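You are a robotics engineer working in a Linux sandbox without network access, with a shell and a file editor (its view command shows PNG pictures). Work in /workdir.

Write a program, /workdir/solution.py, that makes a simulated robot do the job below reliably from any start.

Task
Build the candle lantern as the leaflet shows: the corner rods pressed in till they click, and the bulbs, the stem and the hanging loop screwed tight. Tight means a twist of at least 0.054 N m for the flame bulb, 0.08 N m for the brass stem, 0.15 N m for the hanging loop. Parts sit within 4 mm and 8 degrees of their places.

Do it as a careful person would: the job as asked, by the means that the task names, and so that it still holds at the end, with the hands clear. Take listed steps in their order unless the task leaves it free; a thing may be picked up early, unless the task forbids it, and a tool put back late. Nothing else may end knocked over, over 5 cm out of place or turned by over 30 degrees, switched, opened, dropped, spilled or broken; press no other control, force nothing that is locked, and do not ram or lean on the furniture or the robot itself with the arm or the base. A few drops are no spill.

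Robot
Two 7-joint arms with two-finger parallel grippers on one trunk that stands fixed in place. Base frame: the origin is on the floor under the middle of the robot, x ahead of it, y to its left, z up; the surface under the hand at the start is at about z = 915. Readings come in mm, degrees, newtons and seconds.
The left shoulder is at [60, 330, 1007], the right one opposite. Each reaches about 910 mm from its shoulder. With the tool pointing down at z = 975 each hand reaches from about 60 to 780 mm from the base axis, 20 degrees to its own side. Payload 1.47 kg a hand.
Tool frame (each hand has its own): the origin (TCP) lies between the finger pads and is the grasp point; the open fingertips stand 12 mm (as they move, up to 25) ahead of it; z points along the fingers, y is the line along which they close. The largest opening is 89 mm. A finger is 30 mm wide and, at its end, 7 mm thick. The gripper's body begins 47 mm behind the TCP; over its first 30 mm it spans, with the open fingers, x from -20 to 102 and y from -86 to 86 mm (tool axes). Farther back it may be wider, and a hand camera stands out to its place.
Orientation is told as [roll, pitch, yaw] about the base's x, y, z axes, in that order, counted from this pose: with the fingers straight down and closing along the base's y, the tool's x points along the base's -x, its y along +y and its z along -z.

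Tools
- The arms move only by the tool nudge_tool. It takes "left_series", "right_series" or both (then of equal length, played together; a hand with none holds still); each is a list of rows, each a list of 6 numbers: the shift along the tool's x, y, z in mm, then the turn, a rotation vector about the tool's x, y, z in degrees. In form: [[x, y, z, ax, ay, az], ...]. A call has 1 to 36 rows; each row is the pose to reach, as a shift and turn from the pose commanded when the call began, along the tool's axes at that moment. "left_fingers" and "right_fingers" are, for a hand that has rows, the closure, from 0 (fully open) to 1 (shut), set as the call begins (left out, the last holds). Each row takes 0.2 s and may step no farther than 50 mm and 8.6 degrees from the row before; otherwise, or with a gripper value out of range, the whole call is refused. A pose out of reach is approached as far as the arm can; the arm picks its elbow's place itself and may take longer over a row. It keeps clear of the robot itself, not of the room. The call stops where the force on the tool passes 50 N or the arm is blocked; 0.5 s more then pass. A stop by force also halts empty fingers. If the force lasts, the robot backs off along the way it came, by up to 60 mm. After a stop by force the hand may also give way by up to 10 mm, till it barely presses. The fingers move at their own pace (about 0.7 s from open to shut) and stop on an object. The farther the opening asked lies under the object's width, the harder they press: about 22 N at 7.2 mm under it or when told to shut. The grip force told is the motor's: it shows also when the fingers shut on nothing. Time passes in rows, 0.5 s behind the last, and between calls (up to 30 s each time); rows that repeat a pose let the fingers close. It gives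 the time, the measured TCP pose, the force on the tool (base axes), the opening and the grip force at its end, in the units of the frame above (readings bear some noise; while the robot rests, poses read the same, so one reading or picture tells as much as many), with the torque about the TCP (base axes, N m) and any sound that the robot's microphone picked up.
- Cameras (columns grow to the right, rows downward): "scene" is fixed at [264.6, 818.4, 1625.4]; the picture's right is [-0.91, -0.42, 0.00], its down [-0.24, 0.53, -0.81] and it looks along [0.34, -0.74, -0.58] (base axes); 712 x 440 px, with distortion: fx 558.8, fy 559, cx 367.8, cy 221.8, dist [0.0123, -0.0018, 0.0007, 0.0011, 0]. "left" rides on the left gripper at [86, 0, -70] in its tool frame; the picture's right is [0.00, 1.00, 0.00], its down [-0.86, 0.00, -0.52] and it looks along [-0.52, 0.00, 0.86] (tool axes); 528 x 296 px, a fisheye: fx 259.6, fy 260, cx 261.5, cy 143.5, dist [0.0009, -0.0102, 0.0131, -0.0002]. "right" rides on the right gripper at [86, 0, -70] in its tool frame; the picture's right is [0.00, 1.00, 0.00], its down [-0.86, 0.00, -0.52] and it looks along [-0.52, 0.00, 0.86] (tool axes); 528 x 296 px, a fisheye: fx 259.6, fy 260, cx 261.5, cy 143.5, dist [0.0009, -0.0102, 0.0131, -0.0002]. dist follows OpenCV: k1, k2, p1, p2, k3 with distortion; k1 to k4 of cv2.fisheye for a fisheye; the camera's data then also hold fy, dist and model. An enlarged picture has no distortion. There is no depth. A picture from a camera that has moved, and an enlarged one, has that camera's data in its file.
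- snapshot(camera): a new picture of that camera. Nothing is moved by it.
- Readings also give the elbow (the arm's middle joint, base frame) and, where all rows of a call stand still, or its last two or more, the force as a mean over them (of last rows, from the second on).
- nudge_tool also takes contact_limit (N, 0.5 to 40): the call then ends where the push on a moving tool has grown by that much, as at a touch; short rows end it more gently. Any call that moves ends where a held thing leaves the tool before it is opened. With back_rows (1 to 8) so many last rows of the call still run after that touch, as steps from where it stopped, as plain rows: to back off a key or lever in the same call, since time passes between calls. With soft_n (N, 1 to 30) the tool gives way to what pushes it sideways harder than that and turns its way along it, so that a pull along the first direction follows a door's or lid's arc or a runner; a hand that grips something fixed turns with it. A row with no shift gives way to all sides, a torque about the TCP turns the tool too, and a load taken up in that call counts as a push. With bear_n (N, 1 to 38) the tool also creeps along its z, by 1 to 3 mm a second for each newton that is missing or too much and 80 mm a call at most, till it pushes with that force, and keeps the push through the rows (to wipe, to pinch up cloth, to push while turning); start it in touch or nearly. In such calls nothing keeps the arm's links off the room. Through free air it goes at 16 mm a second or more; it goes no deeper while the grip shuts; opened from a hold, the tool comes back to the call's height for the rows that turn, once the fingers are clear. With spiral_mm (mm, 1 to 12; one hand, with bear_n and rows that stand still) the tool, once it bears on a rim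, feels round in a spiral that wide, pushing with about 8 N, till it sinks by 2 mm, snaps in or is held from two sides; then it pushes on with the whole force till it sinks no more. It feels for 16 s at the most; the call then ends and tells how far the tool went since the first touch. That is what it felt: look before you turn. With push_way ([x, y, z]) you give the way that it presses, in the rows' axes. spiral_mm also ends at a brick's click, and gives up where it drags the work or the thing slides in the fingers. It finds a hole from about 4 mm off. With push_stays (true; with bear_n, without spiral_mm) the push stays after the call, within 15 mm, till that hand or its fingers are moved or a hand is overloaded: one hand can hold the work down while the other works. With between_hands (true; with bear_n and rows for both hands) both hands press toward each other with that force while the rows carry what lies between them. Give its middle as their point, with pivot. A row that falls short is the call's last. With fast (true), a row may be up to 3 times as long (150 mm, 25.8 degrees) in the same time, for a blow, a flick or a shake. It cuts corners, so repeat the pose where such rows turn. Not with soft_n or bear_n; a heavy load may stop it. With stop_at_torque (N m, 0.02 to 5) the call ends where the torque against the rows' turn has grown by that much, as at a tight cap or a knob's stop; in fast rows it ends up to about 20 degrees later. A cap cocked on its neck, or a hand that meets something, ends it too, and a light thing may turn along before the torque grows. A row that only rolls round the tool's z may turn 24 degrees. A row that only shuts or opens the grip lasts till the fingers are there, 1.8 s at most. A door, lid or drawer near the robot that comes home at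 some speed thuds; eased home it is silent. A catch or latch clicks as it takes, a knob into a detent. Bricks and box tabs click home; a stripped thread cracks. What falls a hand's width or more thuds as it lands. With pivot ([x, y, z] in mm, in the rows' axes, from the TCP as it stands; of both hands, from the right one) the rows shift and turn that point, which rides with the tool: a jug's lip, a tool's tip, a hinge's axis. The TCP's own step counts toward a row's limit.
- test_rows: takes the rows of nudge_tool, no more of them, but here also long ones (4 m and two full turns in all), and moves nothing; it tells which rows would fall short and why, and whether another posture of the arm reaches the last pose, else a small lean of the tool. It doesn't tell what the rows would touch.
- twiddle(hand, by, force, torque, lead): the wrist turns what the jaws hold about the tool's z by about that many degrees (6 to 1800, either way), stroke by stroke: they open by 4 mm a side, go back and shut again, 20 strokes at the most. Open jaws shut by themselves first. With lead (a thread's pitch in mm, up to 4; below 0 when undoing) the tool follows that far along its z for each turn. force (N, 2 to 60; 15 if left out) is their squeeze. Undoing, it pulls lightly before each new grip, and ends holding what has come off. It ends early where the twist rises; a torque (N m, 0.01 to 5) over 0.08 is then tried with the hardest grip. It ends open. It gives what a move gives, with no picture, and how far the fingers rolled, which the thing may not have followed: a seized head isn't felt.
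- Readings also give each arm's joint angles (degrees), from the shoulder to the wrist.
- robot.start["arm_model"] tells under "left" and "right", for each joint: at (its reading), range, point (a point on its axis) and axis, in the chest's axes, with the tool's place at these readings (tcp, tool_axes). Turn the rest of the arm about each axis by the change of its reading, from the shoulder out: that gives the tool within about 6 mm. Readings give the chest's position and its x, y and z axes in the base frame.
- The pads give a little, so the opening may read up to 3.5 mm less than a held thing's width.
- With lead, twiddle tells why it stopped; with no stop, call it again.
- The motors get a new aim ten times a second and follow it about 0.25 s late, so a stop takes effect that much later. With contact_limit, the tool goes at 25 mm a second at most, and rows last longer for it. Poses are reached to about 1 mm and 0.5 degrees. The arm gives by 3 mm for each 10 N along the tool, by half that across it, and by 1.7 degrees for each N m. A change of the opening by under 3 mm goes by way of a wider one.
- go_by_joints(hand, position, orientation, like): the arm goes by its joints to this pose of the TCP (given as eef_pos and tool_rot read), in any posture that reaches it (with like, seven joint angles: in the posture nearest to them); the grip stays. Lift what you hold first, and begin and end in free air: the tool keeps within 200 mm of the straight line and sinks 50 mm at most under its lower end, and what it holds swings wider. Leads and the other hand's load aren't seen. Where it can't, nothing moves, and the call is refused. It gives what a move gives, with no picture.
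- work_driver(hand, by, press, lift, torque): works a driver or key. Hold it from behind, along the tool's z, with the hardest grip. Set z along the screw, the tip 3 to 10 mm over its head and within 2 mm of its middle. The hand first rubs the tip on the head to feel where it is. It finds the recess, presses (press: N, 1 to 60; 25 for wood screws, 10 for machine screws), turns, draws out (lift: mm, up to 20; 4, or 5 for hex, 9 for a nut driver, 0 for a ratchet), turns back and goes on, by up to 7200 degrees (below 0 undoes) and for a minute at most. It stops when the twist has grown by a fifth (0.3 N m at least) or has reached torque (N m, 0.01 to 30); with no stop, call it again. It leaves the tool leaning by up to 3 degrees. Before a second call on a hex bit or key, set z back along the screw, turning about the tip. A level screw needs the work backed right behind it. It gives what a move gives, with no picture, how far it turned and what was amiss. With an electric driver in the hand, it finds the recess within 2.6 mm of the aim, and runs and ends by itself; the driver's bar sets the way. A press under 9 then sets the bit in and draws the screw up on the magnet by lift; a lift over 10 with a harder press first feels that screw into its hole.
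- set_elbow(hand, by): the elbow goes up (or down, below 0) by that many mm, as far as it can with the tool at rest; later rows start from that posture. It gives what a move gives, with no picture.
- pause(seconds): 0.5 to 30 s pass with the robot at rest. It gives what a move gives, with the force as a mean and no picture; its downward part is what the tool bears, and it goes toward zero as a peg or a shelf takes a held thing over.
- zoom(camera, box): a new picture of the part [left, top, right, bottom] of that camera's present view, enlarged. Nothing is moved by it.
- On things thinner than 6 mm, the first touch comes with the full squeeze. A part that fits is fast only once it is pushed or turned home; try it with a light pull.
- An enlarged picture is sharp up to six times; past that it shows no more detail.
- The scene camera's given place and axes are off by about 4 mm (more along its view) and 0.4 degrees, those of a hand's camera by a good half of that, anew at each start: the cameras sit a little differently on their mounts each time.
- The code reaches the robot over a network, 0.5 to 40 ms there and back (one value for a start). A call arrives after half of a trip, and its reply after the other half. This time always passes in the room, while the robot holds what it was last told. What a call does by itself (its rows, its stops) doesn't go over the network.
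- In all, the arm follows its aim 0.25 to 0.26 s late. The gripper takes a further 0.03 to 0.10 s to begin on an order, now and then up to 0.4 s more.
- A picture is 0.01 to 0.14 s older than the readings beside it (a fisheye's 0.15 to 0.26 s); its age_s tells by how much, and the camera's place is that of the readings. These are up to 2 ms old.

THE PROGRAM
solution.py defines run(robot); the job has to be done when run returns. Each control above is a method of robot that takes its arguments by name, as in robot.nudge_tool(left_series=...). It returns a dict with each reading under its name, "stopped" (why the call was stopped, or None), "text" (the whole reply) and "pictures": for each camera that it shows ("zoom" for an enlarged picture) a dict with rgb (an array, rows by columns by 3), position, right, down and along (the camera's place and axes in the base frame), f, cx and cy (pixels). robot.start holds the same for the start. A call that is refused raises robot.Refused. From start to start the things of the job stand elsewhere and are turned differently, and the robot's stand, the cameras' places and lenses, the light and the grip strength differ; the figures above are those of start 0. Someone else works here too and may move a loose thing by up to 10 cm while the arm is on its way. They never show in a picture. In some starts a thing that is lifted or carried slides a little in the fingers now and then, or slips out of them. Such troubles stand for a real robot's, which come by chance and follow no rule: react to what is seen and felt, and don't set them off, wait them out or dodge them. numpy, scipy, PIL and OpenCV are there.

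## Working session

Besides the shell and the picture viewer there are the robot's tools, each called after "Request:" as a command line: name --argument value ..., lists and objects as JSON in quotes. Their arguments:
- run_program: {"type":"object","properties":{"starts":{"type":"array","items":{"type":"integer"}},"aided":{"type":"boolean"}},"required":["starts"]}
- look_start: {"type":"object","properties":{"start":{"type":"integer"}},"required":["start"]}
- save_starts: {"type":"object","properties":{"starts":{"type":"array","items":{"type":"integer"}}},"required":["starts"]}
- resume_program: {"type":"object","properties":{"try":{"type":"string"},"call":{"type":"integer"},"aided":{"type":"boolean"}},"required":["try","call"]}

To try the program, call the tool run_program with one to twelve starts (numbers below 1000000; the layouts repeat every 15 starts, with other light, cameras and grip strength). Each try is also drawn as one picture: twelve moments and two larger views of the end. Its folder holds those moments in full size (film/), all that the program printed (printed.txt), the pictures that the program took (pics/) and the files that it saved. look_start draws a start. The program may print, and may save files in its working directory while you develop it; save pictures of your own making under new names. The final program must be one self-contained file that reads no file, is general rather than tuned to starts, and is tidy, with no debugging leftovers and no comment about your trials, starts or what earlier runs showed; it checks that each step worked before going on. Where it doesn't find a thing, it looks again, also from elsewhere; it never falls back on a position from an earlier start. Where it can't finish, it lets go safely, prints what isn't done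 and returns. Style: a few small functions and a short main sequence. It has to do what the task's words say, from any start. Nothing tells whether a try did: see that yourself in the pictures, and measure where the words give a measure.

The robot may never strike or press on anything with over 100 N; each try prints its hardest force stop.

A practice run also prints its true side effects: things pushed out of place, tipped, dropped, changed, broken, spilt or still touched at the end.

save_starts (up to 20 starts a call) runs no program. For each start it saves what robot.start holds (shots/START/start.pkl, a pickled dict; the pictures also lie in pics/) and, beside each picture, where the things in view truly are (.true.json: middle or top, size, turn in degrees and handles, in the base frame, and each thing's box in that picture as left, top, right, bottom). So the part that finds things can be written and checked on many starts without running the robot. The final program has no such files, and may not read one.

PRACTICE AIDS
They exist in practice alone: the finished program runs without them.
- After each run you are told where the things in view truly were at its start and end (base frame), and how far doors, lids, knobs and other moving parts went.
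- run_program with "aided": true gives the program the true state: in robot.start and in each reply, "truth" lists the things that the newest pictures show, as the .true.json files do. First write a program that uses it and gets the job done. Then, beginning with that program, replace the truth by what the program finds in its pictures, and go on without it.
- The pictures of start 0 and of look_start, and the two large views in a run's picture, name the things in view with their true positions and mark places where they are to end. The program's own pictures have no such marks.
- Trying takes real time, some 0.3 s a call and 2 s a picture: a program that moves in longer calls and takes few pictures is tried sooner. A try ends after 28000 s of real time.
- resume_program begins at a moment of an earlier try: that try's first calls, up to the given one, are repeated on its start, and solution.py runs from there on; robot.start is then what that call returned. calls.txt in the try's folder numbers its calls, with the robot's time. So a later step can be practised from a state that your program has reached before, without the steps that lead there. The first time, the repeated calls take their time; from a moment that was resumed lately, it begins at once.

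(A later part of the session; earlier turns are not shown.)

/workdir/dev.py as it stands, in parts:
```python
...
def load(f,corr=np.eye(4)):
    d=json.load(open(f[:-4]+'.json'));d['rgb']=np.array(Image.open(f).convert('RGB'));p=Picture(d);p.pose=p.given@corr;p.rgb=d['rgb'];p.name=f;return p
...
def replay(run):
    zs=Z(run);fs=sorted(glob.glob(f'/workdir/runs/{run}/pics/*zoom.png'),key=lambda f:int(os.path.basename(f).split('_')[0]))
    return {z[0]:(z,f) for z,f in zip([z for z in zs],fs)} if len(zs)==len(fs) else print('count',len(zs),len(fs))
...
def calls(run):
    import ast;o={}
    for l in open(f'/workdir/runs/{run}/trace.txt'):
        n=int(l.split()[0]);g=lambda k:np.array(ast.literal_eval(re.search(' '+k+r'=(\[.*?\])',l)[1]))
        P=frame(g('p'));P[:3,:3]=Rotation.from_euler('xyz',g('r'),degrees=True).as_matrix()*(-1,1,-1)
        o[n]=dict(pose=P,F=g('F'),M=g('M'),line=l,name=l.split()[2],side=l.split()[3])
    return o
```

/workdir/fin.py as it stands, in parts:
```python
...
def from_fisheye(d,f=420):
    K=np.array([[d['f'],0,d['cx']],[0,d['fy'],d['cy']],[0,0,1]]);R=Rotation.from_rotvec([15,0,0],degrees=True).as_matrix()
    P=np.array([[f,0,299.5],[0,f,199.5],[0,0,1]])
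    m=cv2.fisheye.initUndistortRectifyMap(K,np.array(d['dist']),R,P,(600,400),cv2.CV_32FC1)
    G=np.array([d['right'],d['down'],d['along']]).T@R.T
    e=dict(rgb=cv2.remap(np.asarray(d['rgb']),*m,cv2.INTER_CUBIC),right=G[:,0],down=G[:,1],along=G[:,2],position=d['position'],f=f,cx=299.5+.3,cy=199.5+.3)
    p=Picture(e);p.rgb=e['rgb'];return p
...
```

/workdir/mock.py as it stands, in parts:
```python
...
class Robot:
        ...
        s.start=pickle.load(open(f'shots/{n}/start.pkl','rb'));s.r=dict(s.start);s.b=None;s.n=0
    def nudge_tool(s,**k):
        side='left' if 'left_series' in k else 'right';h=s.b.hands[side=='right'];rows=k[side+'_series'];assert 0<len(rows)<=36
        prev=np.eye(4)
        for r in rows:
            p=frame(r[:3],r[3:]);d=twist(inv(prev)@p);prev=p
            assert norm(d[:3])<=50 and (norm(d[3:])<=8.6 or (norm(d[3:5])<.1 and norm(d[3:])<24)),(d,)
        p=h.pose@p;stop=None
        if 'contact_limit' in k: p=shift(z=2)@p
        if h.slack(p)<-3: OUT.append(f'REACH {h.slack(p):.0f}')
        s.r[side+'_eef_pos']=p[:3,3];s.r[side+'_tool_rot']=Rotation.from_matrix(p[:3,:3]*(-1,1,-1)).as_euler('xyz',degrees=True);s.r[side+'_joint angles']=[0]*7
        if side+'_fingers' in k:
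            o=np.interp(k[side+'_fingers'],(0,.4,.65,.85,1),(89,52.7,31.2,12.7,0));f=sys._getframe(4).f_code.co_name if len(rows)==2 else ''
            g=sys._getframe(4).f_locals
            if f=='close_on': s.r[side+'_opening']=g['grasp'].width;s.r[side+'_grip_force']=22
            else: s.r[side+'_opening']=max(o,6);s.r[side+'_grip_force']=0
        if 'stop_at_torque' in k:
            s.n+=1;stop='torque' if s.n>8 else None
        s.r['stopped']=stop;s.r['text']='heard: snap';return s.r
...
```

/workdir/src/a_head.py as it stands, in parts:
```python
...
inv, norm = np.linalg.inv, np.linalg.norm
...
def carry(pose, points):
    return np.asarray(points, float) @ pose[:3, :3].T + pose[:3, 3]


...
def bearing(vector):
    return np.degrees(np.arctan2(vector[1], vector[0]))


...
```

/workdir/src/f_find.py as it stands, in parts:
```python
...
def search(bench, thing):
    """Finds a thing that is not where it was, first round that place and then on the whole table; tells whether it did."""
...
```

View /workdir/v/a.png

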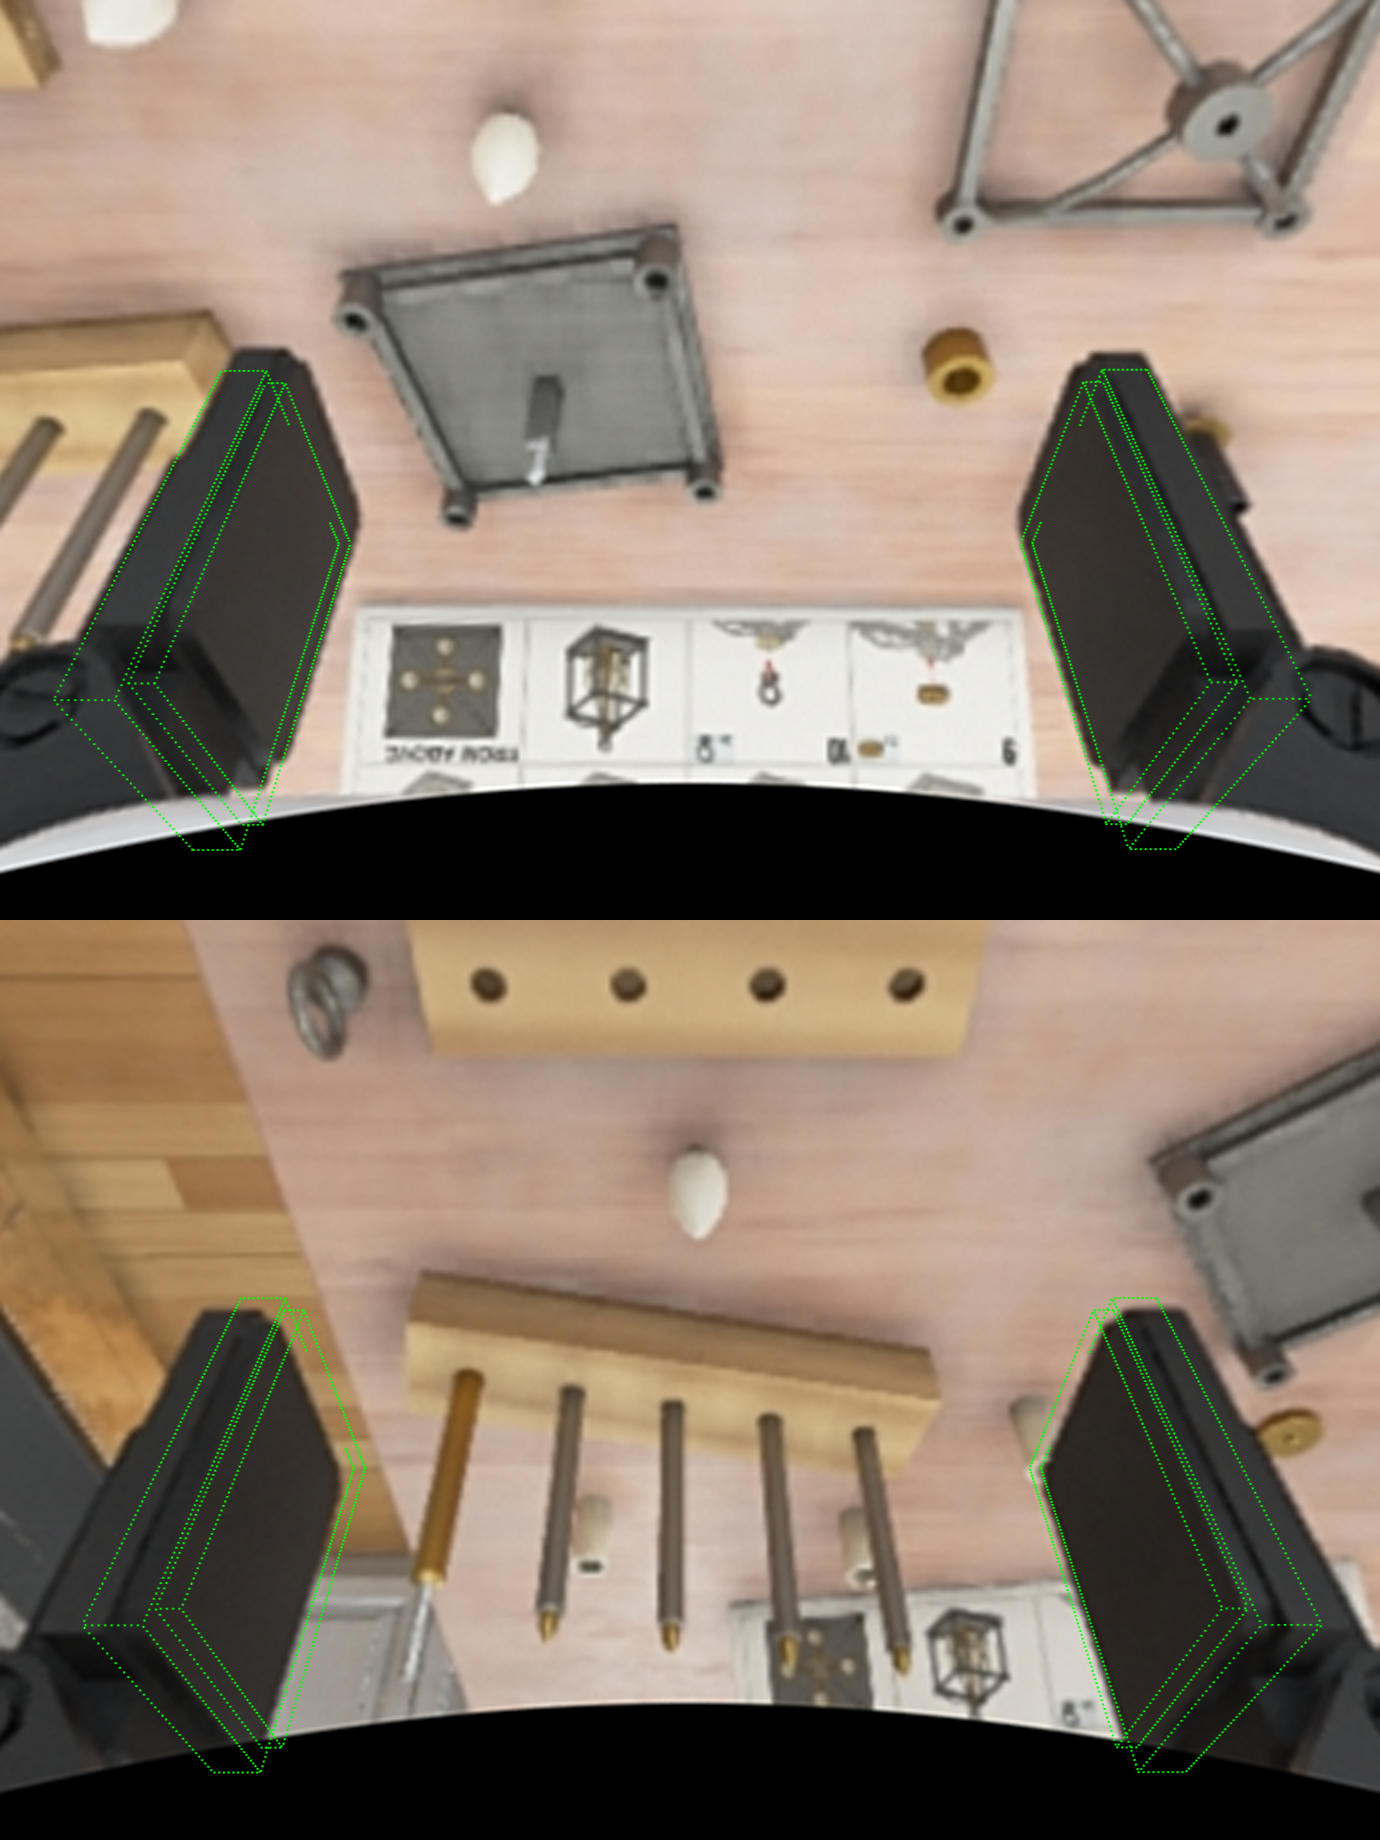

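```bash
cd /workdir && grep -E "^(48[0-9]|49[0-3]) " runs/020_start46/trace.txt | sed -e 's/rows=.*p=\[/p=[/' -e 's/F=.*J=/J=/' | cut -c1-170; cat > t.py <<'E'
from dev import *
for run in ('020_start47','020_start46'):
  R=replay(run);C=calls(run);o=[]
  for n,(z,f) in R.items():
    if C[n-1]['name']!='nudge_tool': continue
    d=json.load(open(f[:-4]+'.json'));T=C[n]['pose'];dv=np.array(d['position'])-carry(T,(86,0,-70))
    m=[k for k in range(n-2,0,-1) if C[k]['side']==z[1]]
    J=eval(re.search(r'J=(\[.*?\])',C[n]['line'])[1])
    o.append(np.r_[z[1]=='left',T[:3,3],bearing(T[:3,0]),dv,carry(inv(T),d['position'])-(86,0,-70)])
  o=np.array(o)
  for s in (0,1):
    q=o[o[:,0]==s];print(run,s,len(q),'base',q[:,5:8].mean(0),q[:,5:8].std(0),'tool',q[:,8:].mean(0),q[:,8:].std(0))
print(o[o[:,0]==1][12:44,1:8])
E
python3 t.py
```

```text
480 1130.7 nudge_tool left p=[394.7, 131.0, 1189.6] r=[0.4, -0.1, -110.6] J=[3.0, -14.2, 22.2, 93.6, 5.5, 99.1, 94.9] 
481 1132.0 nudge_tool left p=[392.3, 132.3, 1190.2] r=[0.0, 0.0, -110.5] J=[3.1, -14.2, 22.2, 93.5, 5.4, 99.7, 95.0] 
482 1135.3 nudge_tool left p=[393.4, 136.7, 1189.8] r=[-0.1, 0.0, -153.6] J=[8.0, -13.9, 17.8, 93.6, 4.2, 99.8, 52.4] stopped in row 10 (left hand): the torque grew by th
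483 1136.3 pause left p=[393.3, 136.7, 1189.8] r=[-0.1, 0.0, -153.6] J=[8.0, -13.9, 17.8, 93.6, 4.2, 99.7, 52.5] 
484 1137.3 pause left p=[393.3, 136.7, 1189.8] r=[-0.2, 0.0, -153.6] J=[8.0, -13.9, 17.8, 93.6, 4.2, 99.8, 52.5] 
485 1138.3 pause left p=[393.3, 136.6, 1189.8] r=[-0.2, 0.0, -153.6] J=[8.0, -13.9, 17.8, 93.6, 4.2, 99.8, 52.5] 
486 1139.3 pause left p=[393.3, 136.6, 1189.8] r=[-0.2, 0.0, -153.6] J=[8.0, -13.9, 17.8, 93.6, 4.2, 99.7, 52.5] 
487 1140.3 pause left p=[393.3, 136.6, 1189.8] r=[-0.2, 0.0, -153.6] J=[8.0, -13.9, 17.8, 93.6, 4.2, 99.8, 52.5] 
488 1141.3 pause left p=[393.3, 136.6, 1189.8] r=[-0.2, 0.0, -153.6] J=[8.0, -13.9, 17.8, 93.6, 4.2, 99.8, 52.5] 
489 1142.3 pause left p=[393.3, 136.6, 1189.8] r=[-0.2, 0.0, -153.6] J=[8.0, -13.9, 17.8, 93.6, 4.2, 99.7, 52.5] 
490 1143.3 pause left p=[393.3, 136.6, 1189.8] r=[-0.2, 0.0, -153.6] J=[8.0, -13.9, 17.8, 93.6, 4.2, 99.7, 52.5] 
491 1144.1 nudge_tool left p=[393.4, 136.7, 1189.8] r=[-0.2, 0.0, -155.2] J=[8.2, -13.9, 17.7, 93.6, 4.1, 99.8, 50.9] 
492 1145.1 pause left p=[393.4, 136.7, 1189.8] r=[-0.2, 0.0, -155.3] J=[8.2, -13.9, 17.7, 93.6, 4.1, 99.8, 50.8] 
493 1146.1 pause left p=[393.3, 136.7, 1189.8] r=[-0.2, 0.0, -155.3] J=[8.2, -13.9, 17.7, 93.6, 4.1, 99.8, 50.8] 
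020_start47 0 43 base [ 0.7  -1.69  0.21] [0.2  0.28 0.22] tool [-0.43  1.09 -0.28] [0.98 1.05 0.25]
020_start47 1 25 base [-1.09  0.17 -0.05] [0.27 0.28 0.19] tool [-0.88 -0.03 -0.01] [0.52 0.56 0.21]
020_start46 0 37 base [0.97 0.69 0.21] [0.21 0.25 0.14] tool [ 0.58  0.27 -0.09] [0.75 0.74 0.22]
020_start46 1 31 base [-0.23 -0.74 -0.01] [0.17 0.23 0.18] tool [-0.24  0.56  0.01] [0.42 0.37 0.15]
[[ 391.4   135.   1004.1   -87.7     0.12   -0.45    0.25]
 [ 661.4   319.8  1028.2    31.2    -0.24   -1.09    0.2 ]
 [ 390.1   135.6  1050.3     1.4    -0.25   -0.52    0.05]
 [ 390.6   135.9  1038.9     1.5    -0.1    -0.92   -0.08]
 [ 488.   -128.3  1013.9   -47.     -0.25   -0.66   -0.05]
 [ 390.2   180.2  1072.8   -25.6    -0.33   -0.55    0.4 ]
 [ 390.3   181.   1055.    -25.6    -0.17   -1.09    0.1 ]
 [ 437.7   137.8  1075.    -27.8    -0.06   -0.57   -0.24]
 [ 438.6   135.7  1056.1   -27.8    -0.23   -0.47   -0.3 ]
 [ 393.3   136.6  1202.7   -30.3    -0.34   -0.67   -0.05]
 [ 430.5   354.2  1029.2     2.8    -0.13   -0.66   -0.1 ]
 [ 392.    133.6  1217.2     1.5    -0.62   -0.71    0.  ]
 [ 394.1   136.1  1200.6     1.5    -0.4    -1.09    0.16]
 [ 558.4   304.6   977.4    -1.1    -0.3    -0.82   -0.15]
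 [ 392.3   137.5  1205.2   -26.3    -0.3    -0.69    0.05]
 [ 392.7   134.9  1216.4   -26.3    -0.35   -0.6    -0.19]
 [ 390.4   134.1  1226.1     1.9    -0.15   -0.65    0.1 ]
 [ 391.8   135.6  1248.9     1.8    -0.15   -0.66    0.05]
 [ 392.6   134.7  1238.1     1.8    -0.27   -0.56   -0.2 ]]
```

```bash
cd /workdir && wc -l src/*.py && cat src/a_head.py src/b_shapes.py
```

```text
   64 src/a_head.py
  158 src/b_shapes.py
  252 src/c_vision.py
  173 src/d_room.py
  168 src/e_hand.py
  159 src/f_find.py
  259 src/h_pick.py
  300 src/i_steps.py
 1533 total
"""Builds the candle lantern of the leaflet with two arms. Lengths are in mm, angles in degrees, poses 4 x 4 matrices."""
import functools
import itertools
import re
from dataclasses import dataclass

import cv2
import numpy as np
from scipy import ndimage
from scipy.optimize import least_squares
from scipy.spatial.transform import Rotation

inv, norm = np.linalg.inv, np.linalg.norm
UP = np.array([0.0, 0.0, 1.0])
TABLE = 915.0


# ---------------------------------------------------------------- poses

def frame(origin=(0, 0, 0), turn=(0, 0, 0)):
    """The pose with this origin and this rotation vector."""
    pose = np.eye(4)
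    pose[:3, :3] = Rotation.from_rotvec(turn, degrees=True).as_matrix()
    pose[:3, 3] = origin
    return pose


def shift(x=0.0, y=0.0, z=0.0):
    return frame((x, y, z))


def spin(x=0.0, y=0.0, z=0.0):
    return frame(turn=(x, y, z))


def twist(pose):
    """The six numbers of a pose: its origin and its rotation vector."""
    return np.r_[pose[:3, 3], Rotation.from_matrix(pose[:3, :3]).as_rotvec(degrees=True)]


def carry(pose, points):
    return np.asarray(points, float) @ pose[:3, :3].T + pose[:3, 3]


def unit(vectors):
    return vectors / np.maximum(norm(vectors, axis=-1, keepdims=True), 1e-9)


def bearing(vector):
    return np.degrees(np.arctan2(vector[1], vector[0]))


def wrap(angle, period=360.0):
    return (angle + period / 2) % period - period / 2


def lean(pose):
    """The angle between a pose's z and the vertical."""
    return np.degrees(np.arccos(np.clip(pose[2, 2], -1, 1)))


def moved(pose, step, pivot):
    """The pose after a shift and a turn (six numbers, base axes) about a point."""
    return frame(pivot + step[:3], step[3:]) @ shift(*-pivot) @ pose


# ---------------------------------------------------------------- shapes

PALE, GREY, YELLOW, TAN = range(4)


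class Solid:
    """A closed (radius, height) profile swept round z: as a circle, or as a rectangle with these half sides."""
    GRAIN = 4

    def __init__(self, profile, colour, place=np.eye(4), sides=None):
        self.profile, self.colour, self.place, self.sides = np.array(profile, float), colour, place, sides
        angles = np.radians(np.arange(0, 360, 10))
        ring = np.array([(1, 1), (-1, 1), (-1, -1), (1, -1)]) * sides if sides else np.c_[np.cos(angles), np.sin(angles)]
        radius, height = self.profile.T
        corner = np.dstack([radius[:, None, None] * ring, np.repeat(height[:, None], len(ring), 1)])
        corner = carry(place, corner)
        above, beside = np.roll(corner, -1, 0), np.roll(corner, -1, 1)
        across = np.c_[np.roll(ring, -1, 0) - ring, np.zeros(len(ring))] @ place[:3, :3].T
        normal = unit(np.cross(across, above - corner))
        real = np.maximum(radius, np.roll(radius, -1)) > 0
        self.edges = np.concatenate([np.stack([corner, beside, normal, np.roll(normal, 1, 0)], 2)[radius > 0],
                                     np.stack([corner, above, normal, np.roll(normal, 1, 1)], 2)[real]]).reshape(-1, 4, 3)
        self.faces = np.stack([corner, beside, above, np.roll(above, -1, 1), normal], 2)[real].reshape(-1, 5, 3)
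        self.floor = height.min()
        section = np.zeros((int(np.ptp(height) * self.GRAIN) + 5, int(radius.max() * self.GRAIN) + 3), np.uint8)
        cv2.fillPoly(section, [np.rint((self.profile - (0, self.floor)) * self.GRAIN + (0, 2)).astype(np.int32)], 1)
        self.section = cv2.erode(section, np.ones((5, 5), np.uint8)) > 0

    def at(self, pose):
        return Solid(self.profile, self.colour, pose @ self.place, self.sides)

    def holds(self, points):
        x, y, z = np.moveaxis(carry(inv(self.place), points), -1, 0)
        radius = np.maximum(abs(x) / self.sides[0], abs(y) / self.sides[1]) if self.sides else np.sqrt(x * x + y * y)
        rows, columns = self.section.shape
        return self.section[np.clip((z - self.floor) * self.GRAIN + 2.5, 0, rows - 1).astype(int),
                            np.minimum(radius * self.GRAIN + 0.5, columns - 1).astype(int)]


class Shape:
    """A thing made of solids. It looks the same after a turn of `period` about its z (0: after any turn)."""

    def __init__(self, name, solids, period=0):
        self.name, self.solids, self.period = name, solids, period
        self.edges = np.concatenate([solid.edges for solid in solids])
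        self.sharp = (self.edges[:, 2] * self.edges[:, 3]).sum(1) < 0.75
        self.low, self.high = self.edges[:, 0].min(0), self.edges[:, 0].max(0)
        self.middle, self.radius = (self.low + self.high) / 2, norm(self.high - self.low) / 2
        faces = np.concatenate([solid.faces for solid in solids])
        area = norm(np.cross(faces[:, 3] - faces[:, 0], faces[:, 2] - faces[:, 1]), axis=1) / 2
        count = int(np.clip(area.sum() / 25, 150, 1500))
        pick = np.searchsorted(np.cumsum(area), (np.arange(count) + 0.5) * area.sum() / count)
        u, v = (np.arange(count)[:, None] * (0.7549, 0.5698) % 1).T[..., None]
        a, b, c, d, self.normals = faces[pick].transpose(1, 0, 2)
        self.skin = (a * (1 - u) + b * u) * (1 - v) + (c * (1 - u) + d * u) * v
        self.cloud = np.concatenate([self.skin, self.edges[::3, 0]])
        self.colours = np.concatenate([[solid.colour] * len(solid.faces) for solid in solids])[pick]

    def hides(self, points, eye):
        """Which points (own frame) this shape hides from the eye."""
        rays = unit(eye - points)
        with np.errstate(divide="ignore", invalid="ignore"):
            walls = np.array([(self.low - points) / rays, (self.high - points) / rays])
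        near, far = np.maximum(np.nanmax(walls.min(0), 1), 0.8), np.nanmin(walls.max(0), 1)
        hidden, meets = np.zeros(len(points), bool), far > near
        if meets.any():
            steps = np.linspace(0, 1, int(np.clip((far - near)[meets].max() / 1.5, 4, 48)))
            depth = near[meets, None] + (far - near)[meets, None] * steps
            samples = points[meets, None] + rays[meets, None] * depth[..., None]
            hidden[meets] = np.any([solid.holds(samples).any(1) for solid in self.solids], 0)
        return hidden

    def outline(self, pose, eye, count):
        """Points on the edges that the eye sees, with the edges' directions (base frame)."""
        eye = carry(inv(pose), eye)
        start, end, left, right = self.edges.transpose(1, 0, 2)
        sight = unit(eye - start)
        front = np.array([(left * sight).sum(1) > 0, (right * sight).sum(1) > 0])
        shown = (front[0] != front[1]) | (self.sharp & front.any(0))
        start, along = start[shown], (end - start)[shown]
        lengths = norm(np.cross(along, sight[shown]), axis=1) + 1e-6
        marks = (np.arange(count) + 0.5) * lengths.sum() / count
        pick = np.searchsorted(np.cumsum(lengths), marks)
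        points = start[pick] + along[pick] * (1 - (np.cumsum(lengths)[pick] - marks) / lengths[pick])[:, None]
        seen = ~self.hides(points, eye)
        return carry(pose, points[seen]), unit(along[pick][seen]) @ pose[:3, :3].T

    def face(self, eye, count):
        """Points on the surface that the eye sees, with their colour classes (own frame)."""
        pick = np.flatnonzero((self.normals * unit(eye - self.skin)).sum(1) > 0.4)
        pick = pick[::max(1, len(pick) // count)]
        pick = pick[~self.hides(self.skin[pick], eye)]
        return self.skin[pick], self.colours[pick]


def tube(outer, bottom, top, inner=0.0):
    return [(inner, bottom), (outer, bottom), (outer, top), (inner, top)]


def turned(*outline):
    return [(0, outline[0][1]), *outline, (0, outline[-1][1])]


def block(low, high, colour=GREY, place=np.eye(4)):
    middle, half = np.add(low, high) / 2, np.subtract(high, low) / 2
    size = half[:2].min()
    return Solid(tube(size, low[2], high[2]), colour, place @ shift(*middle[:2]), tuple(half[:2] / size))


def wire(start, end, radius, colour):
    along = np.subtract(end, start, dtype=float)
    turn = unit(np.cross(UP, along)) * np.degrees(np.arccos(unit(along)[2]))
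    return Solid(tube(radius, 0, norm(along)), colour, frame(start, turn))


def fourfold(*solids):
    return [solid.at(spin(z=90 * k)) for k in range(4) for solid in solids]


SQUARE = (1, 1)
CORNERS = [spin(z=90 * k) @ shift(66, 66) for k in range(4)]
SOCKETS = [spin(z=90 * k) @ shift(46) for k in range(4)]
ROD_HOLES = [shift(0, 100 - 50 * k, 7.5) for k in range(5)]
ARCH = [(9, 9, 50), (28, 28, 46), (46, 46, 36), (57, 57, 23), (59, 59, 12)]

BASE = Shape("base", [
    Solid(tube(76, 3, 9), GREY, sides=SQUARE), Solid(tube(69.5, 8, 16, 62.5), GREY, sides=SQUARE),
    Solid(turned((6, 8), (6, 52), (4, 56)), GREY, sides=SQUARE), Solid(turned((4, 55), (4, 69.5), (3, 71)), GREY),
    *fourfold(Solid(tube(9.45, 8, 31, 5.3), GREY, CORNERS[0]))], 90)
SPACER = Shape("spacer", [Solid(tube(14.95, 0, 22, 9.1), YELLOW)])
CROSS = Shape("cross", [
    Solid(tube(12.8, 0, 29, 6.4), YELLOW, sides=SQUARE),
    *fourfold(Solid(tube(14.6, 14, 16), YELLOW, SOCKETS[0]), Solid(tube(7.9, 15, 60, 5.7), GREY, SOCKETS[0]),
              wire((12, 0, 12), (34, 0, 6), 2.7, YELLOW))], 90)
SLEEVE = Shape("sleeve", [Solid(tube(10.95, 0, 44, 8.5), PALE)])
BULB = Shape("bulb", [
    Solid(turned((3.6, 0), (5.2, 2), (5.2, 10)), GREY),
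    Solid(turned((5.5, 9), (10, 15.5), (11.8, 22), (11.9, 30), (9.7, 41), (5.5, 51), (1.2, 58)), PALE)])
ROD = Shape("rod", [
    Solid(turned((1.2, 0), (4, 6), (4, 14)), YELLOW), Solid(tube(5.9, 13, 151), GREY),
    Solid(turned((3.9, 150), (3.9, 157), (1.1, 163)), YELLOW)])
STEM = Shape("stem", [Solid(turned((7, 0), (7, 142), (3.5, 144)), YELLOW), Solid(turned((2.9, 143), (2.9, 182), (1.8, 184)), GREY)])
TOP = Shape("top frame", [
    Solid(tube(69.5, 2, 11, 62.5), GREY, sides=SQUARE), Solid(tube(13.95, 41, 60, 3.65), GREY),
    *fourfold(Solid(tube(9.45, 0, 14, 4.45), GREY, CORNERS[0]), *[wire(a, b, 3, GREY) for a, b in zip(ARCH, ARCH[1:])])], 90)
ROSETTE = Shape("rosette", [Solid(tube(17.4, 0, 8, 3.6), YELLOW)])
LOOP = Shape("loop", [
    Solid(turned((11, 0), (11, 13), (5, 16)), GREY),
    Solid([(13.7 + 3 * np.cos(a), 3 * np.sin(a)) for a in np.radians(np.arange(0, 360, 30))], GREY, frame((0, 0, 31), (90, 0, 0)))], 180)
ROD_RACK = Shape("rod rack", [block((-32, -130, 0), (32, 130, 38), TAN)], 180)
FULL_RACK = Shape("full rod rack", [*ROD_RACK.solids, *[solid.at(hole) for part, hole in zip([ROD] * 4 + [STEM], ROD_HOLES)
                                                        for solid in part.solids]], 360)
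BULB_RACK = Shape("bulb rack", [block((-27, -98, 0), (27, 98, 19), TAN), *[Solid(tube(6.3, 19, 19.5), GREY, shift(0, 75 - 50 * k)) for k in range(4)]], 180)
LEAFLET = Shape("leaflet", [block((0, -210, 0), (4, 210, 300), PALE, shift(z=3) @ spin(y=28))], 360)

FENCE = Shape("far end of the table, with the kitchen things", [block((280, 0, 0), (900, 60, 230))])
```

```bash
cd /workdir && cat src/c_vision.py
```

```text
# ---------------------------------------------------------------- seeing

def softstep(value, width):
    return np.clip(0.5 + value / width, 0, 1)


class Picture:
    """An enlarged picture. `blockers` are the (shape, pose) pairs that stand in its view."""

    def __init__(self, data, blockers=()):
        self.given = np.eye(4)
        self.given[:3, :3] = Rotation.from_matrix(np.array([data["right"], data["down"], data["along"]]).T).as_matrix()
        self.given[:3, 3] = data["position"]
        self.pose, self.blockers = self.given, list(blockers)
        self.focal, self.centre = data["f"], np.array([data["cx"], data["cy"]]) - 0.3
        self.image = cv2.GaussianBlur(np.asarray(data["rgb"], np.float32), (0, 0), 0.9)
        self.cache = {}

    @property
    def eye(self):
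        return self.pose[:3, 3]

    def project(self, points):
        local = (points - self.eye) @ self.pose[:3, :3]
        return local[..., :2] / np.maximum(local[..., 2:], 1.0) * self.focal + self.centre

    def grain(self, point):
        """Millimetres per pixel at a point."""
        return max((point - self.eye) @ self.pose[:3, 2], 1.0) / self.focal

    def frames(self, pixels, margin=3):
        return ((pixels > margin) & (pixels < np.array(self.image.shape[1::-1]) - 1 - margin)).all(-1)

    def shows(self, points, others=()):
        shown = self.frames(self.project(points))
        for shape, pose in [*self.blockers, *others]:
            if shown.any():
                shown[shown] = ~shape.hides(carry(inv(pose), points[shown]), carry(inv(pose), self.eye))
        return shown

    def normals(self, points, directions):
        along = unit(self.project(points + 0.1 * directions) - self.project(points))
        return np.c_[-along[:, 1], along[:, 0]]

    def edge_maps(self, scale):
        """For eight directions, how clearly an edge runs near each pixel of the picture shrunk by `scale`."""
        if scale not in self.cache:
            small = cv2.resize(self.image, None, fx=1 / scale, fy=1 / scale, interpolation=cv2.INTER_AREA)
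            dx, dy = cv2.Scharr(small, -1, 1, 0) / 32, cv2.Scharr(small, -1, 0, 1) / 32
            slope = np.array([norm(dx * np.cos(a) + dy * np.sin(a), axis=2) for a in np.radians(np.arange(8) * 22.5)])
            slope = np.maximum(slope - np.roll(slope, 4, 0) - 1.5, 0)
            self.cache[scale] = (slope / (slope + 5)).astype(np.float32)
        return self.cache[scale]

    def colour_maps(self):
        """How pale, grey, yellow and tan each pixel is beside the table's pinkish wood."""
        if "colours" not in self.cache:
            red, green, blue = np.log(cv2.GaussianBlur(self.image, (0, 0), 1) + 10).transpose(2, 0, 1)
            pink, gold = red - green, green - blue
            wood = (gold < 0.3) & (green > np.percentile(green, 35))
            wood &= pink >= np.percentile(pink[wood], 40)
            gold -= np.median(gold[wood])
            yellow, tan = softstep(gold - 0.2, 0.1), softstep(gold - 0.08, 0.08)
            tint, light = np.median(pink[wood]), green - np.median(green[wood])
            plain = softstep(tint - min(0.055, 0.4 * tint) - pink, 0.04)
            self.cache["colours"] = np.array([plain * softstep(light + 0.45, 0.2) * (1 - yellow),
                                              np.maximum(plain * softstep(0.1 - light, 0.1), softstep(-0.35 - light, 0.2)) * (1 - yellow), yellow, tan])
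        return self.cache["colours"]

    def nearest_edges(self, pixels, normals, span):
        """The distance along each normal to the clearest edge within `span` pixels, and its strength."""
        steps = np.arange(-span - 2, span + 3.0)
        grid = (pixels[:, None] + normals[:, None] * steps[:, None]).astype(np.float32)
        side = np.c_[normals[:, 1], -normals[:, 0]][:, None].astype(np.float32)
        strip = sum(cv2.remap(self.image, grid + k * side, None, cv2.INTER_CUBIC, borderMode=cv2.BORDER_REPLICATE) for k in (-1.5, 0, 1.5)) / 3
        slope = norm(strip[:, 2:] - strip[:, :-2], axis=2) / 2
        before, here, after = slope[:, :-2], slope[:, 1:-1], slope[:, 2:]
        peaks = np.where((here >= before) & (here > after), here, 0)
        best = np.arange(len(pixels)), np.argmax(peaks / (peaks + 10) * np.exp(-(steps[2:-2] / (span + 1)) ** 2), 1)
        bend = np.minimum(before[best] - 2 * here[best] + after[best], -1e-6)
        return steps[2:-2][best[1]] + np.clip((before[best] - after[best]) / (2 * bend), -0.5, 0.5), peaks[best]


def sample(maps, layers, picture, points, offsets, scale=1):
    """The mean of the maps under the points for each offset of the points, and the share of them in the picture."""
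    turn = picture.pose[:3, :3].astype(np.float32)
    x, y, z = np.moveaxis((points - picture.eye).astype(np.float32) @ turn + (offsets.astype(np.float32) @ turn)[:, None], -1, 0)
    zoom = picture.focal / scale / np.maximum(z, 1)
    column, row = ((c * zoom + (middle + 0.5) / scale).astype(int) for c, middle in zip((x, y), picture.centre.astype(np.float32)))
    inside = (column > 0) & (row > 0) & (column < maps.shape[2]) & (row < maps.shape[1])
    values = maps[layers, row * inside, column * inside] * inside
    return values.sum(1) / np.maximum(inside.sum(1), 1), inside.mean(1)


@functools.cache
def sketch(shape, direction):
    """A shape's edge points with their directions and its face points with their colours, as seen from afar."""
    eye = shape.middle + 450 * unit(np.array(direction))
    return shape.outline(np.eye(4), eye, 70 + int(shape.radius)), shape.face(eye, 14 + int(shape.radius / 4))


def edge_score(picture, points, directions, offsets, step):
    """How clearly the picture shows these edges at each offset (NaN where they are out of view)."""
    if len(points) < 9:
        return np.full(len(offsets), np.nan)
    scale = int(np.clip(0.7 * step / picture.grain(points.mean(0)), 1, 8))
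    layers = np.rint(bearing(picture.normals(points, directions).T) / 22.5).astype(int) % 8
    value, share = sample(picture.edge_maps(scale), layers, picture, points, offsets, scale)
    return np.where(share > 0.5, value, np.nan)


def likeness(shape, pose, picture, offsets, step):
    """How well colours and edges show the shape at the pose plus each offset (NaN where it is out of view)."""
    scores = np.full(len(offsets), np.nan)
    live = picture.frames(picture.project(carry(pose, shape.middle) + offsets), -40)
    (points, directions), (face, colours) = sketch(shape, tuple(np.rint(8 * unit(carry(inv(pose), picture.eye) - shape.middle))))
    if live.any() and len(face):
        weight, share = sample(picture.colour_maps(), colours, picture, carry(pose, face), offsets[live])
        scores[live] = np.where(share > 0.6, 0, np.nan)
        likely = (share > 0.6) & (weight > 0.25)
        live[live] = likely
        if live.any():
            edges = edge_score(picture, carry(pose, points), directions @ pose[:3, :3].T, offsets[live], step)
            scores[live] = edges * np.minimum(0.4 + weight[likely], 1)
    return scores


def scan(shape, stances, pictures, area, step=2.5, others=()):
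    """Places on the table where the pictures together show the shape in one of the stances: (score, pose), best first."""
    xs, ys = (np.arange(low, high, step) for low, high in area)
    grid = np.stack([*np.meshgrid(xs, ys, indexing="ij"), np.zeros((len(xs), len(ys)))], -1)
    size = int(130 / step)
    best, which = np.zeros(grid.shape[:2]), np.zeros(grid.shape[:2], int)
    sparse, middle = max(1, int(8 / step)), carry(stances[0], shape.middle)[2]
    probes = grid[::sparse, ::sparse] + (0, 0, TABLE + middle)
    open_to = [np.kron(picture.shows(probes.reshape(-1, 3), others).reshape(probes.shape[:2]), np.ones((sparse, sparse), bool))[:len(xs), :len(ys)]
               for picture in pictures]
    for number, stance in enumerate(stances):
        total, views = np.zeros_like(best), np.zeros_like(best)
        for picture, seen in zip(pictures, open_to):
            scores = np.full_like(best, np.nan)
            for i, j in itertools.product(range(0, len(xs), size), range(0, len(ys), size)):
                cell = grid[i:i + size, j:j + size]
                if not seen[i:i + size, j:j + size].any():
                    continue
                centre = cell.mean((0, 1))
                scores[i:i + size, j:j + size] = likeness(shape, shift(*centre[:2], TABLE) @ stance, picture,
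                                                          (cell - centre).reshape(-1, 3), step).reshape(cell.shape[:2])
            seen = seen & np.isfinite(scores)
            scores = np.nan_to_num(scores)
            total += seen * (0.15 * scores + 0.85 * ndimage.maximum_filter(scores, 2 * int(5 / step) + 1))
            views += seen
        total /= views + 0.2
        which[total > best] = number
        best = np.maximum(best, total)
    peaks = np.argwhere((best == ndimage.maximum_filter(best, int(20 / step) | 1)) & (best > 0.15))
    found = [(best[i, j], shift(xs[i], ys[j], TABLE) @ stances[which[i, j]]) for i, j in peaks]
    return sorted(found, key=lambda item: -item[0])


def snap(shape, poses, picture, axes, reach, step, others=()):
    """Of the poses, shifted along the axes within `reach`, the one that the picture shows best."""
    marks = np.arange(-reach, reach + 0.01, step)
    offsets = np.array(list(itertools.product(marks, repeat=len(axes)))) @ np.asarray(axes, float)
    scores = np.zeros((len(poses), len(offsets)))
    for number, pose in enumerate(poses):
        points, directions = shape.outline(pose, picture.eye, 70 + int(shape.radius))
        shown = picture.shows(points, others)
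        scores[number] = np.nan_to_num(edge_score(picture, points[shown], directions[shown], offsets, step))
    number, best = np.unravel_index(np.argmax(scores - 1e-4 * norm(offsets, axis=1)), scores.shape)
    return shift(*offsets[best]) @ poses[number]


def match(shape, pose, picture, span, others=()):
    """The shape's visible edge points, their normals in the picture, and the misses and strengths of the edges found there."""
    points, directions = shape.outline(pose, picture.eye, 250 + int(5 * shape.radius))
    shown = picture.shows(points, others)
    points, normals = points[shown], picture.normals(points[shown], directions[shown])
    if not len(points):
        return points, normals, np.zeros(0), np.zeros(0)
    pixels = int(np.clip(np.ceil(span / picture.grain(points.mean(0))), 2, 16))
    return points, normals, *picture.nearest_edges(picture.project(points), normals, pixels)


def fit(shape, pose, pictures, freedom, axes=np.eye(3), pivot=None, others=(), spans=(2.5, 1.6, 1.0, 0.7, 0.5)):
    """Lays the shape's edges onto the pictures' edges. `freedom` is how far the pose may be off along and about the axes.
    Gives the pose and the share of the shape's edges that the pictures confirm."""
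    pivot = carry(pose, shape.middle) if pivot is None else pivot
    basis = np.kron(np.eye(2), axes) * freedom
    first, state, share = pose, np.zeros(6), 0.0
    for span in spans:
        rows, misses, weights, grains = [], [], [], []
        for picture in pictures:
            points, normals, miss, strength = match(shape, pose, picture, span, others)
            slope = np.stack([((picture.project(points + 0.1 * e) - picture.project(points)) * normals).sum(1) * 10 for e in np.eye(3)], 1)
            rows.append(np.c_[slope, np.radians(np.cross(points - pivot, slope))] @ basis)
            misses.append(miss)
            weights.append(softstep(strength - 3, 3))
            grains.append(np.full(len(miss), picture.grain(pivot)))
        rows, misses, weights, grains = map(np.concatenate, (rows, misses, weights, grains))
        if len(rows) < 20:
            return first, 0.0
        change, scatter = np.zeros(6), np.maximum(0.3 * span / grains, 0.5)
        for _ in range(6):
            trust = 0.1 * weights / (scatter ** 2 + (misses - rows @ change) ** 2)
            change = np.linalg.solve(rows.T * trust @ rows + np.eye(6), rows.T * trust @ misses - state)
        state += change
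        pose = moved(first, basis @ state, pivot)
        share = np.mean(weights * (abs(misses - rows @ change) < np.maximum(0.35 / grains, 1.0)))
    return pose, share


ON_TABLE, FREE = (10, 10, 0, 0, 0, 10), (10, 10, 10, 3, 3, 10)


def turns(shape, pose, within, step):
    """The pose turned about the vertical through its middle, as far as that shows on the shape."""
    period = shape.period if lean(pose) < 30 else 360
    within = min(within, period / 2)
    return [moved(pose, np.array([0, 0, 0, 0, 0, angle]), carry(pose, shape.middle))
            for angle in (np.arange(-within, within + 0.01, step) if period else [0])]


def pin_down(shape, pose, picture, reach=10.0, others=()):
    """The exact pose of a thing that is about at this pose and at this height."""
    pose = snap(shape, turns(shape, pose, 8 + 200 / shape.radius, 150 / shape.radius), picture, np.eye(3)[:2], reach, 1.0, others)
    return fit(shape, pose, [picture], ON_TABLE, others=others)


def solve_mount(shape, pose, pictures):
    """The error of a camera's mount and a thing's pose, from pictures of it from several sides; also how well the worst picture agrees."""
    sightings = []
    for picture in pictures:
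        own, share = fit(shape, pin_down(shape, pose, picture, 14.0)[0], [picture], FREE)
        points, normals, miss, strength = match(shape, own, picture, 0.5)
        clear = strength > 4
        sightings.append((picture, carry(inv(own), points[clear]), normals[clear], (picture.project(points) + normals * miss[:, None])[clear]))

    def misses(state):
        placed, result = moved(pose, state[6:], pose[:3, 3]), [state / (2, 2, 2, 0.4, 0.4, 0.4, 10, 10, 1, 0.1, 0.1, 10)]
        for picture, points, normals, pixels in sightings:
            picture.pose = picture.given @ frame(state[:3], state[3:6])
            result.append(((picture.project(carry(placed, points)) - pixels) * normals).sum(1))
        return result

    state = np.zeros(12)
    for loss, scale in (("soft_l1", 1.0), ("cauchy", 0.7)):
        state = least_squares(lambda state: np.concatenate(misses(state)), state, loss=loss, f_scale=scale).x
    agreement = min(np.sum(abs(miss) < 1.5) / (len(miss) + 20) for miss in misses(state)[1:])
    return frame(state[:3], state[3:6]), moved(pose, state[6:], pose[:3, 3]), agreement
```

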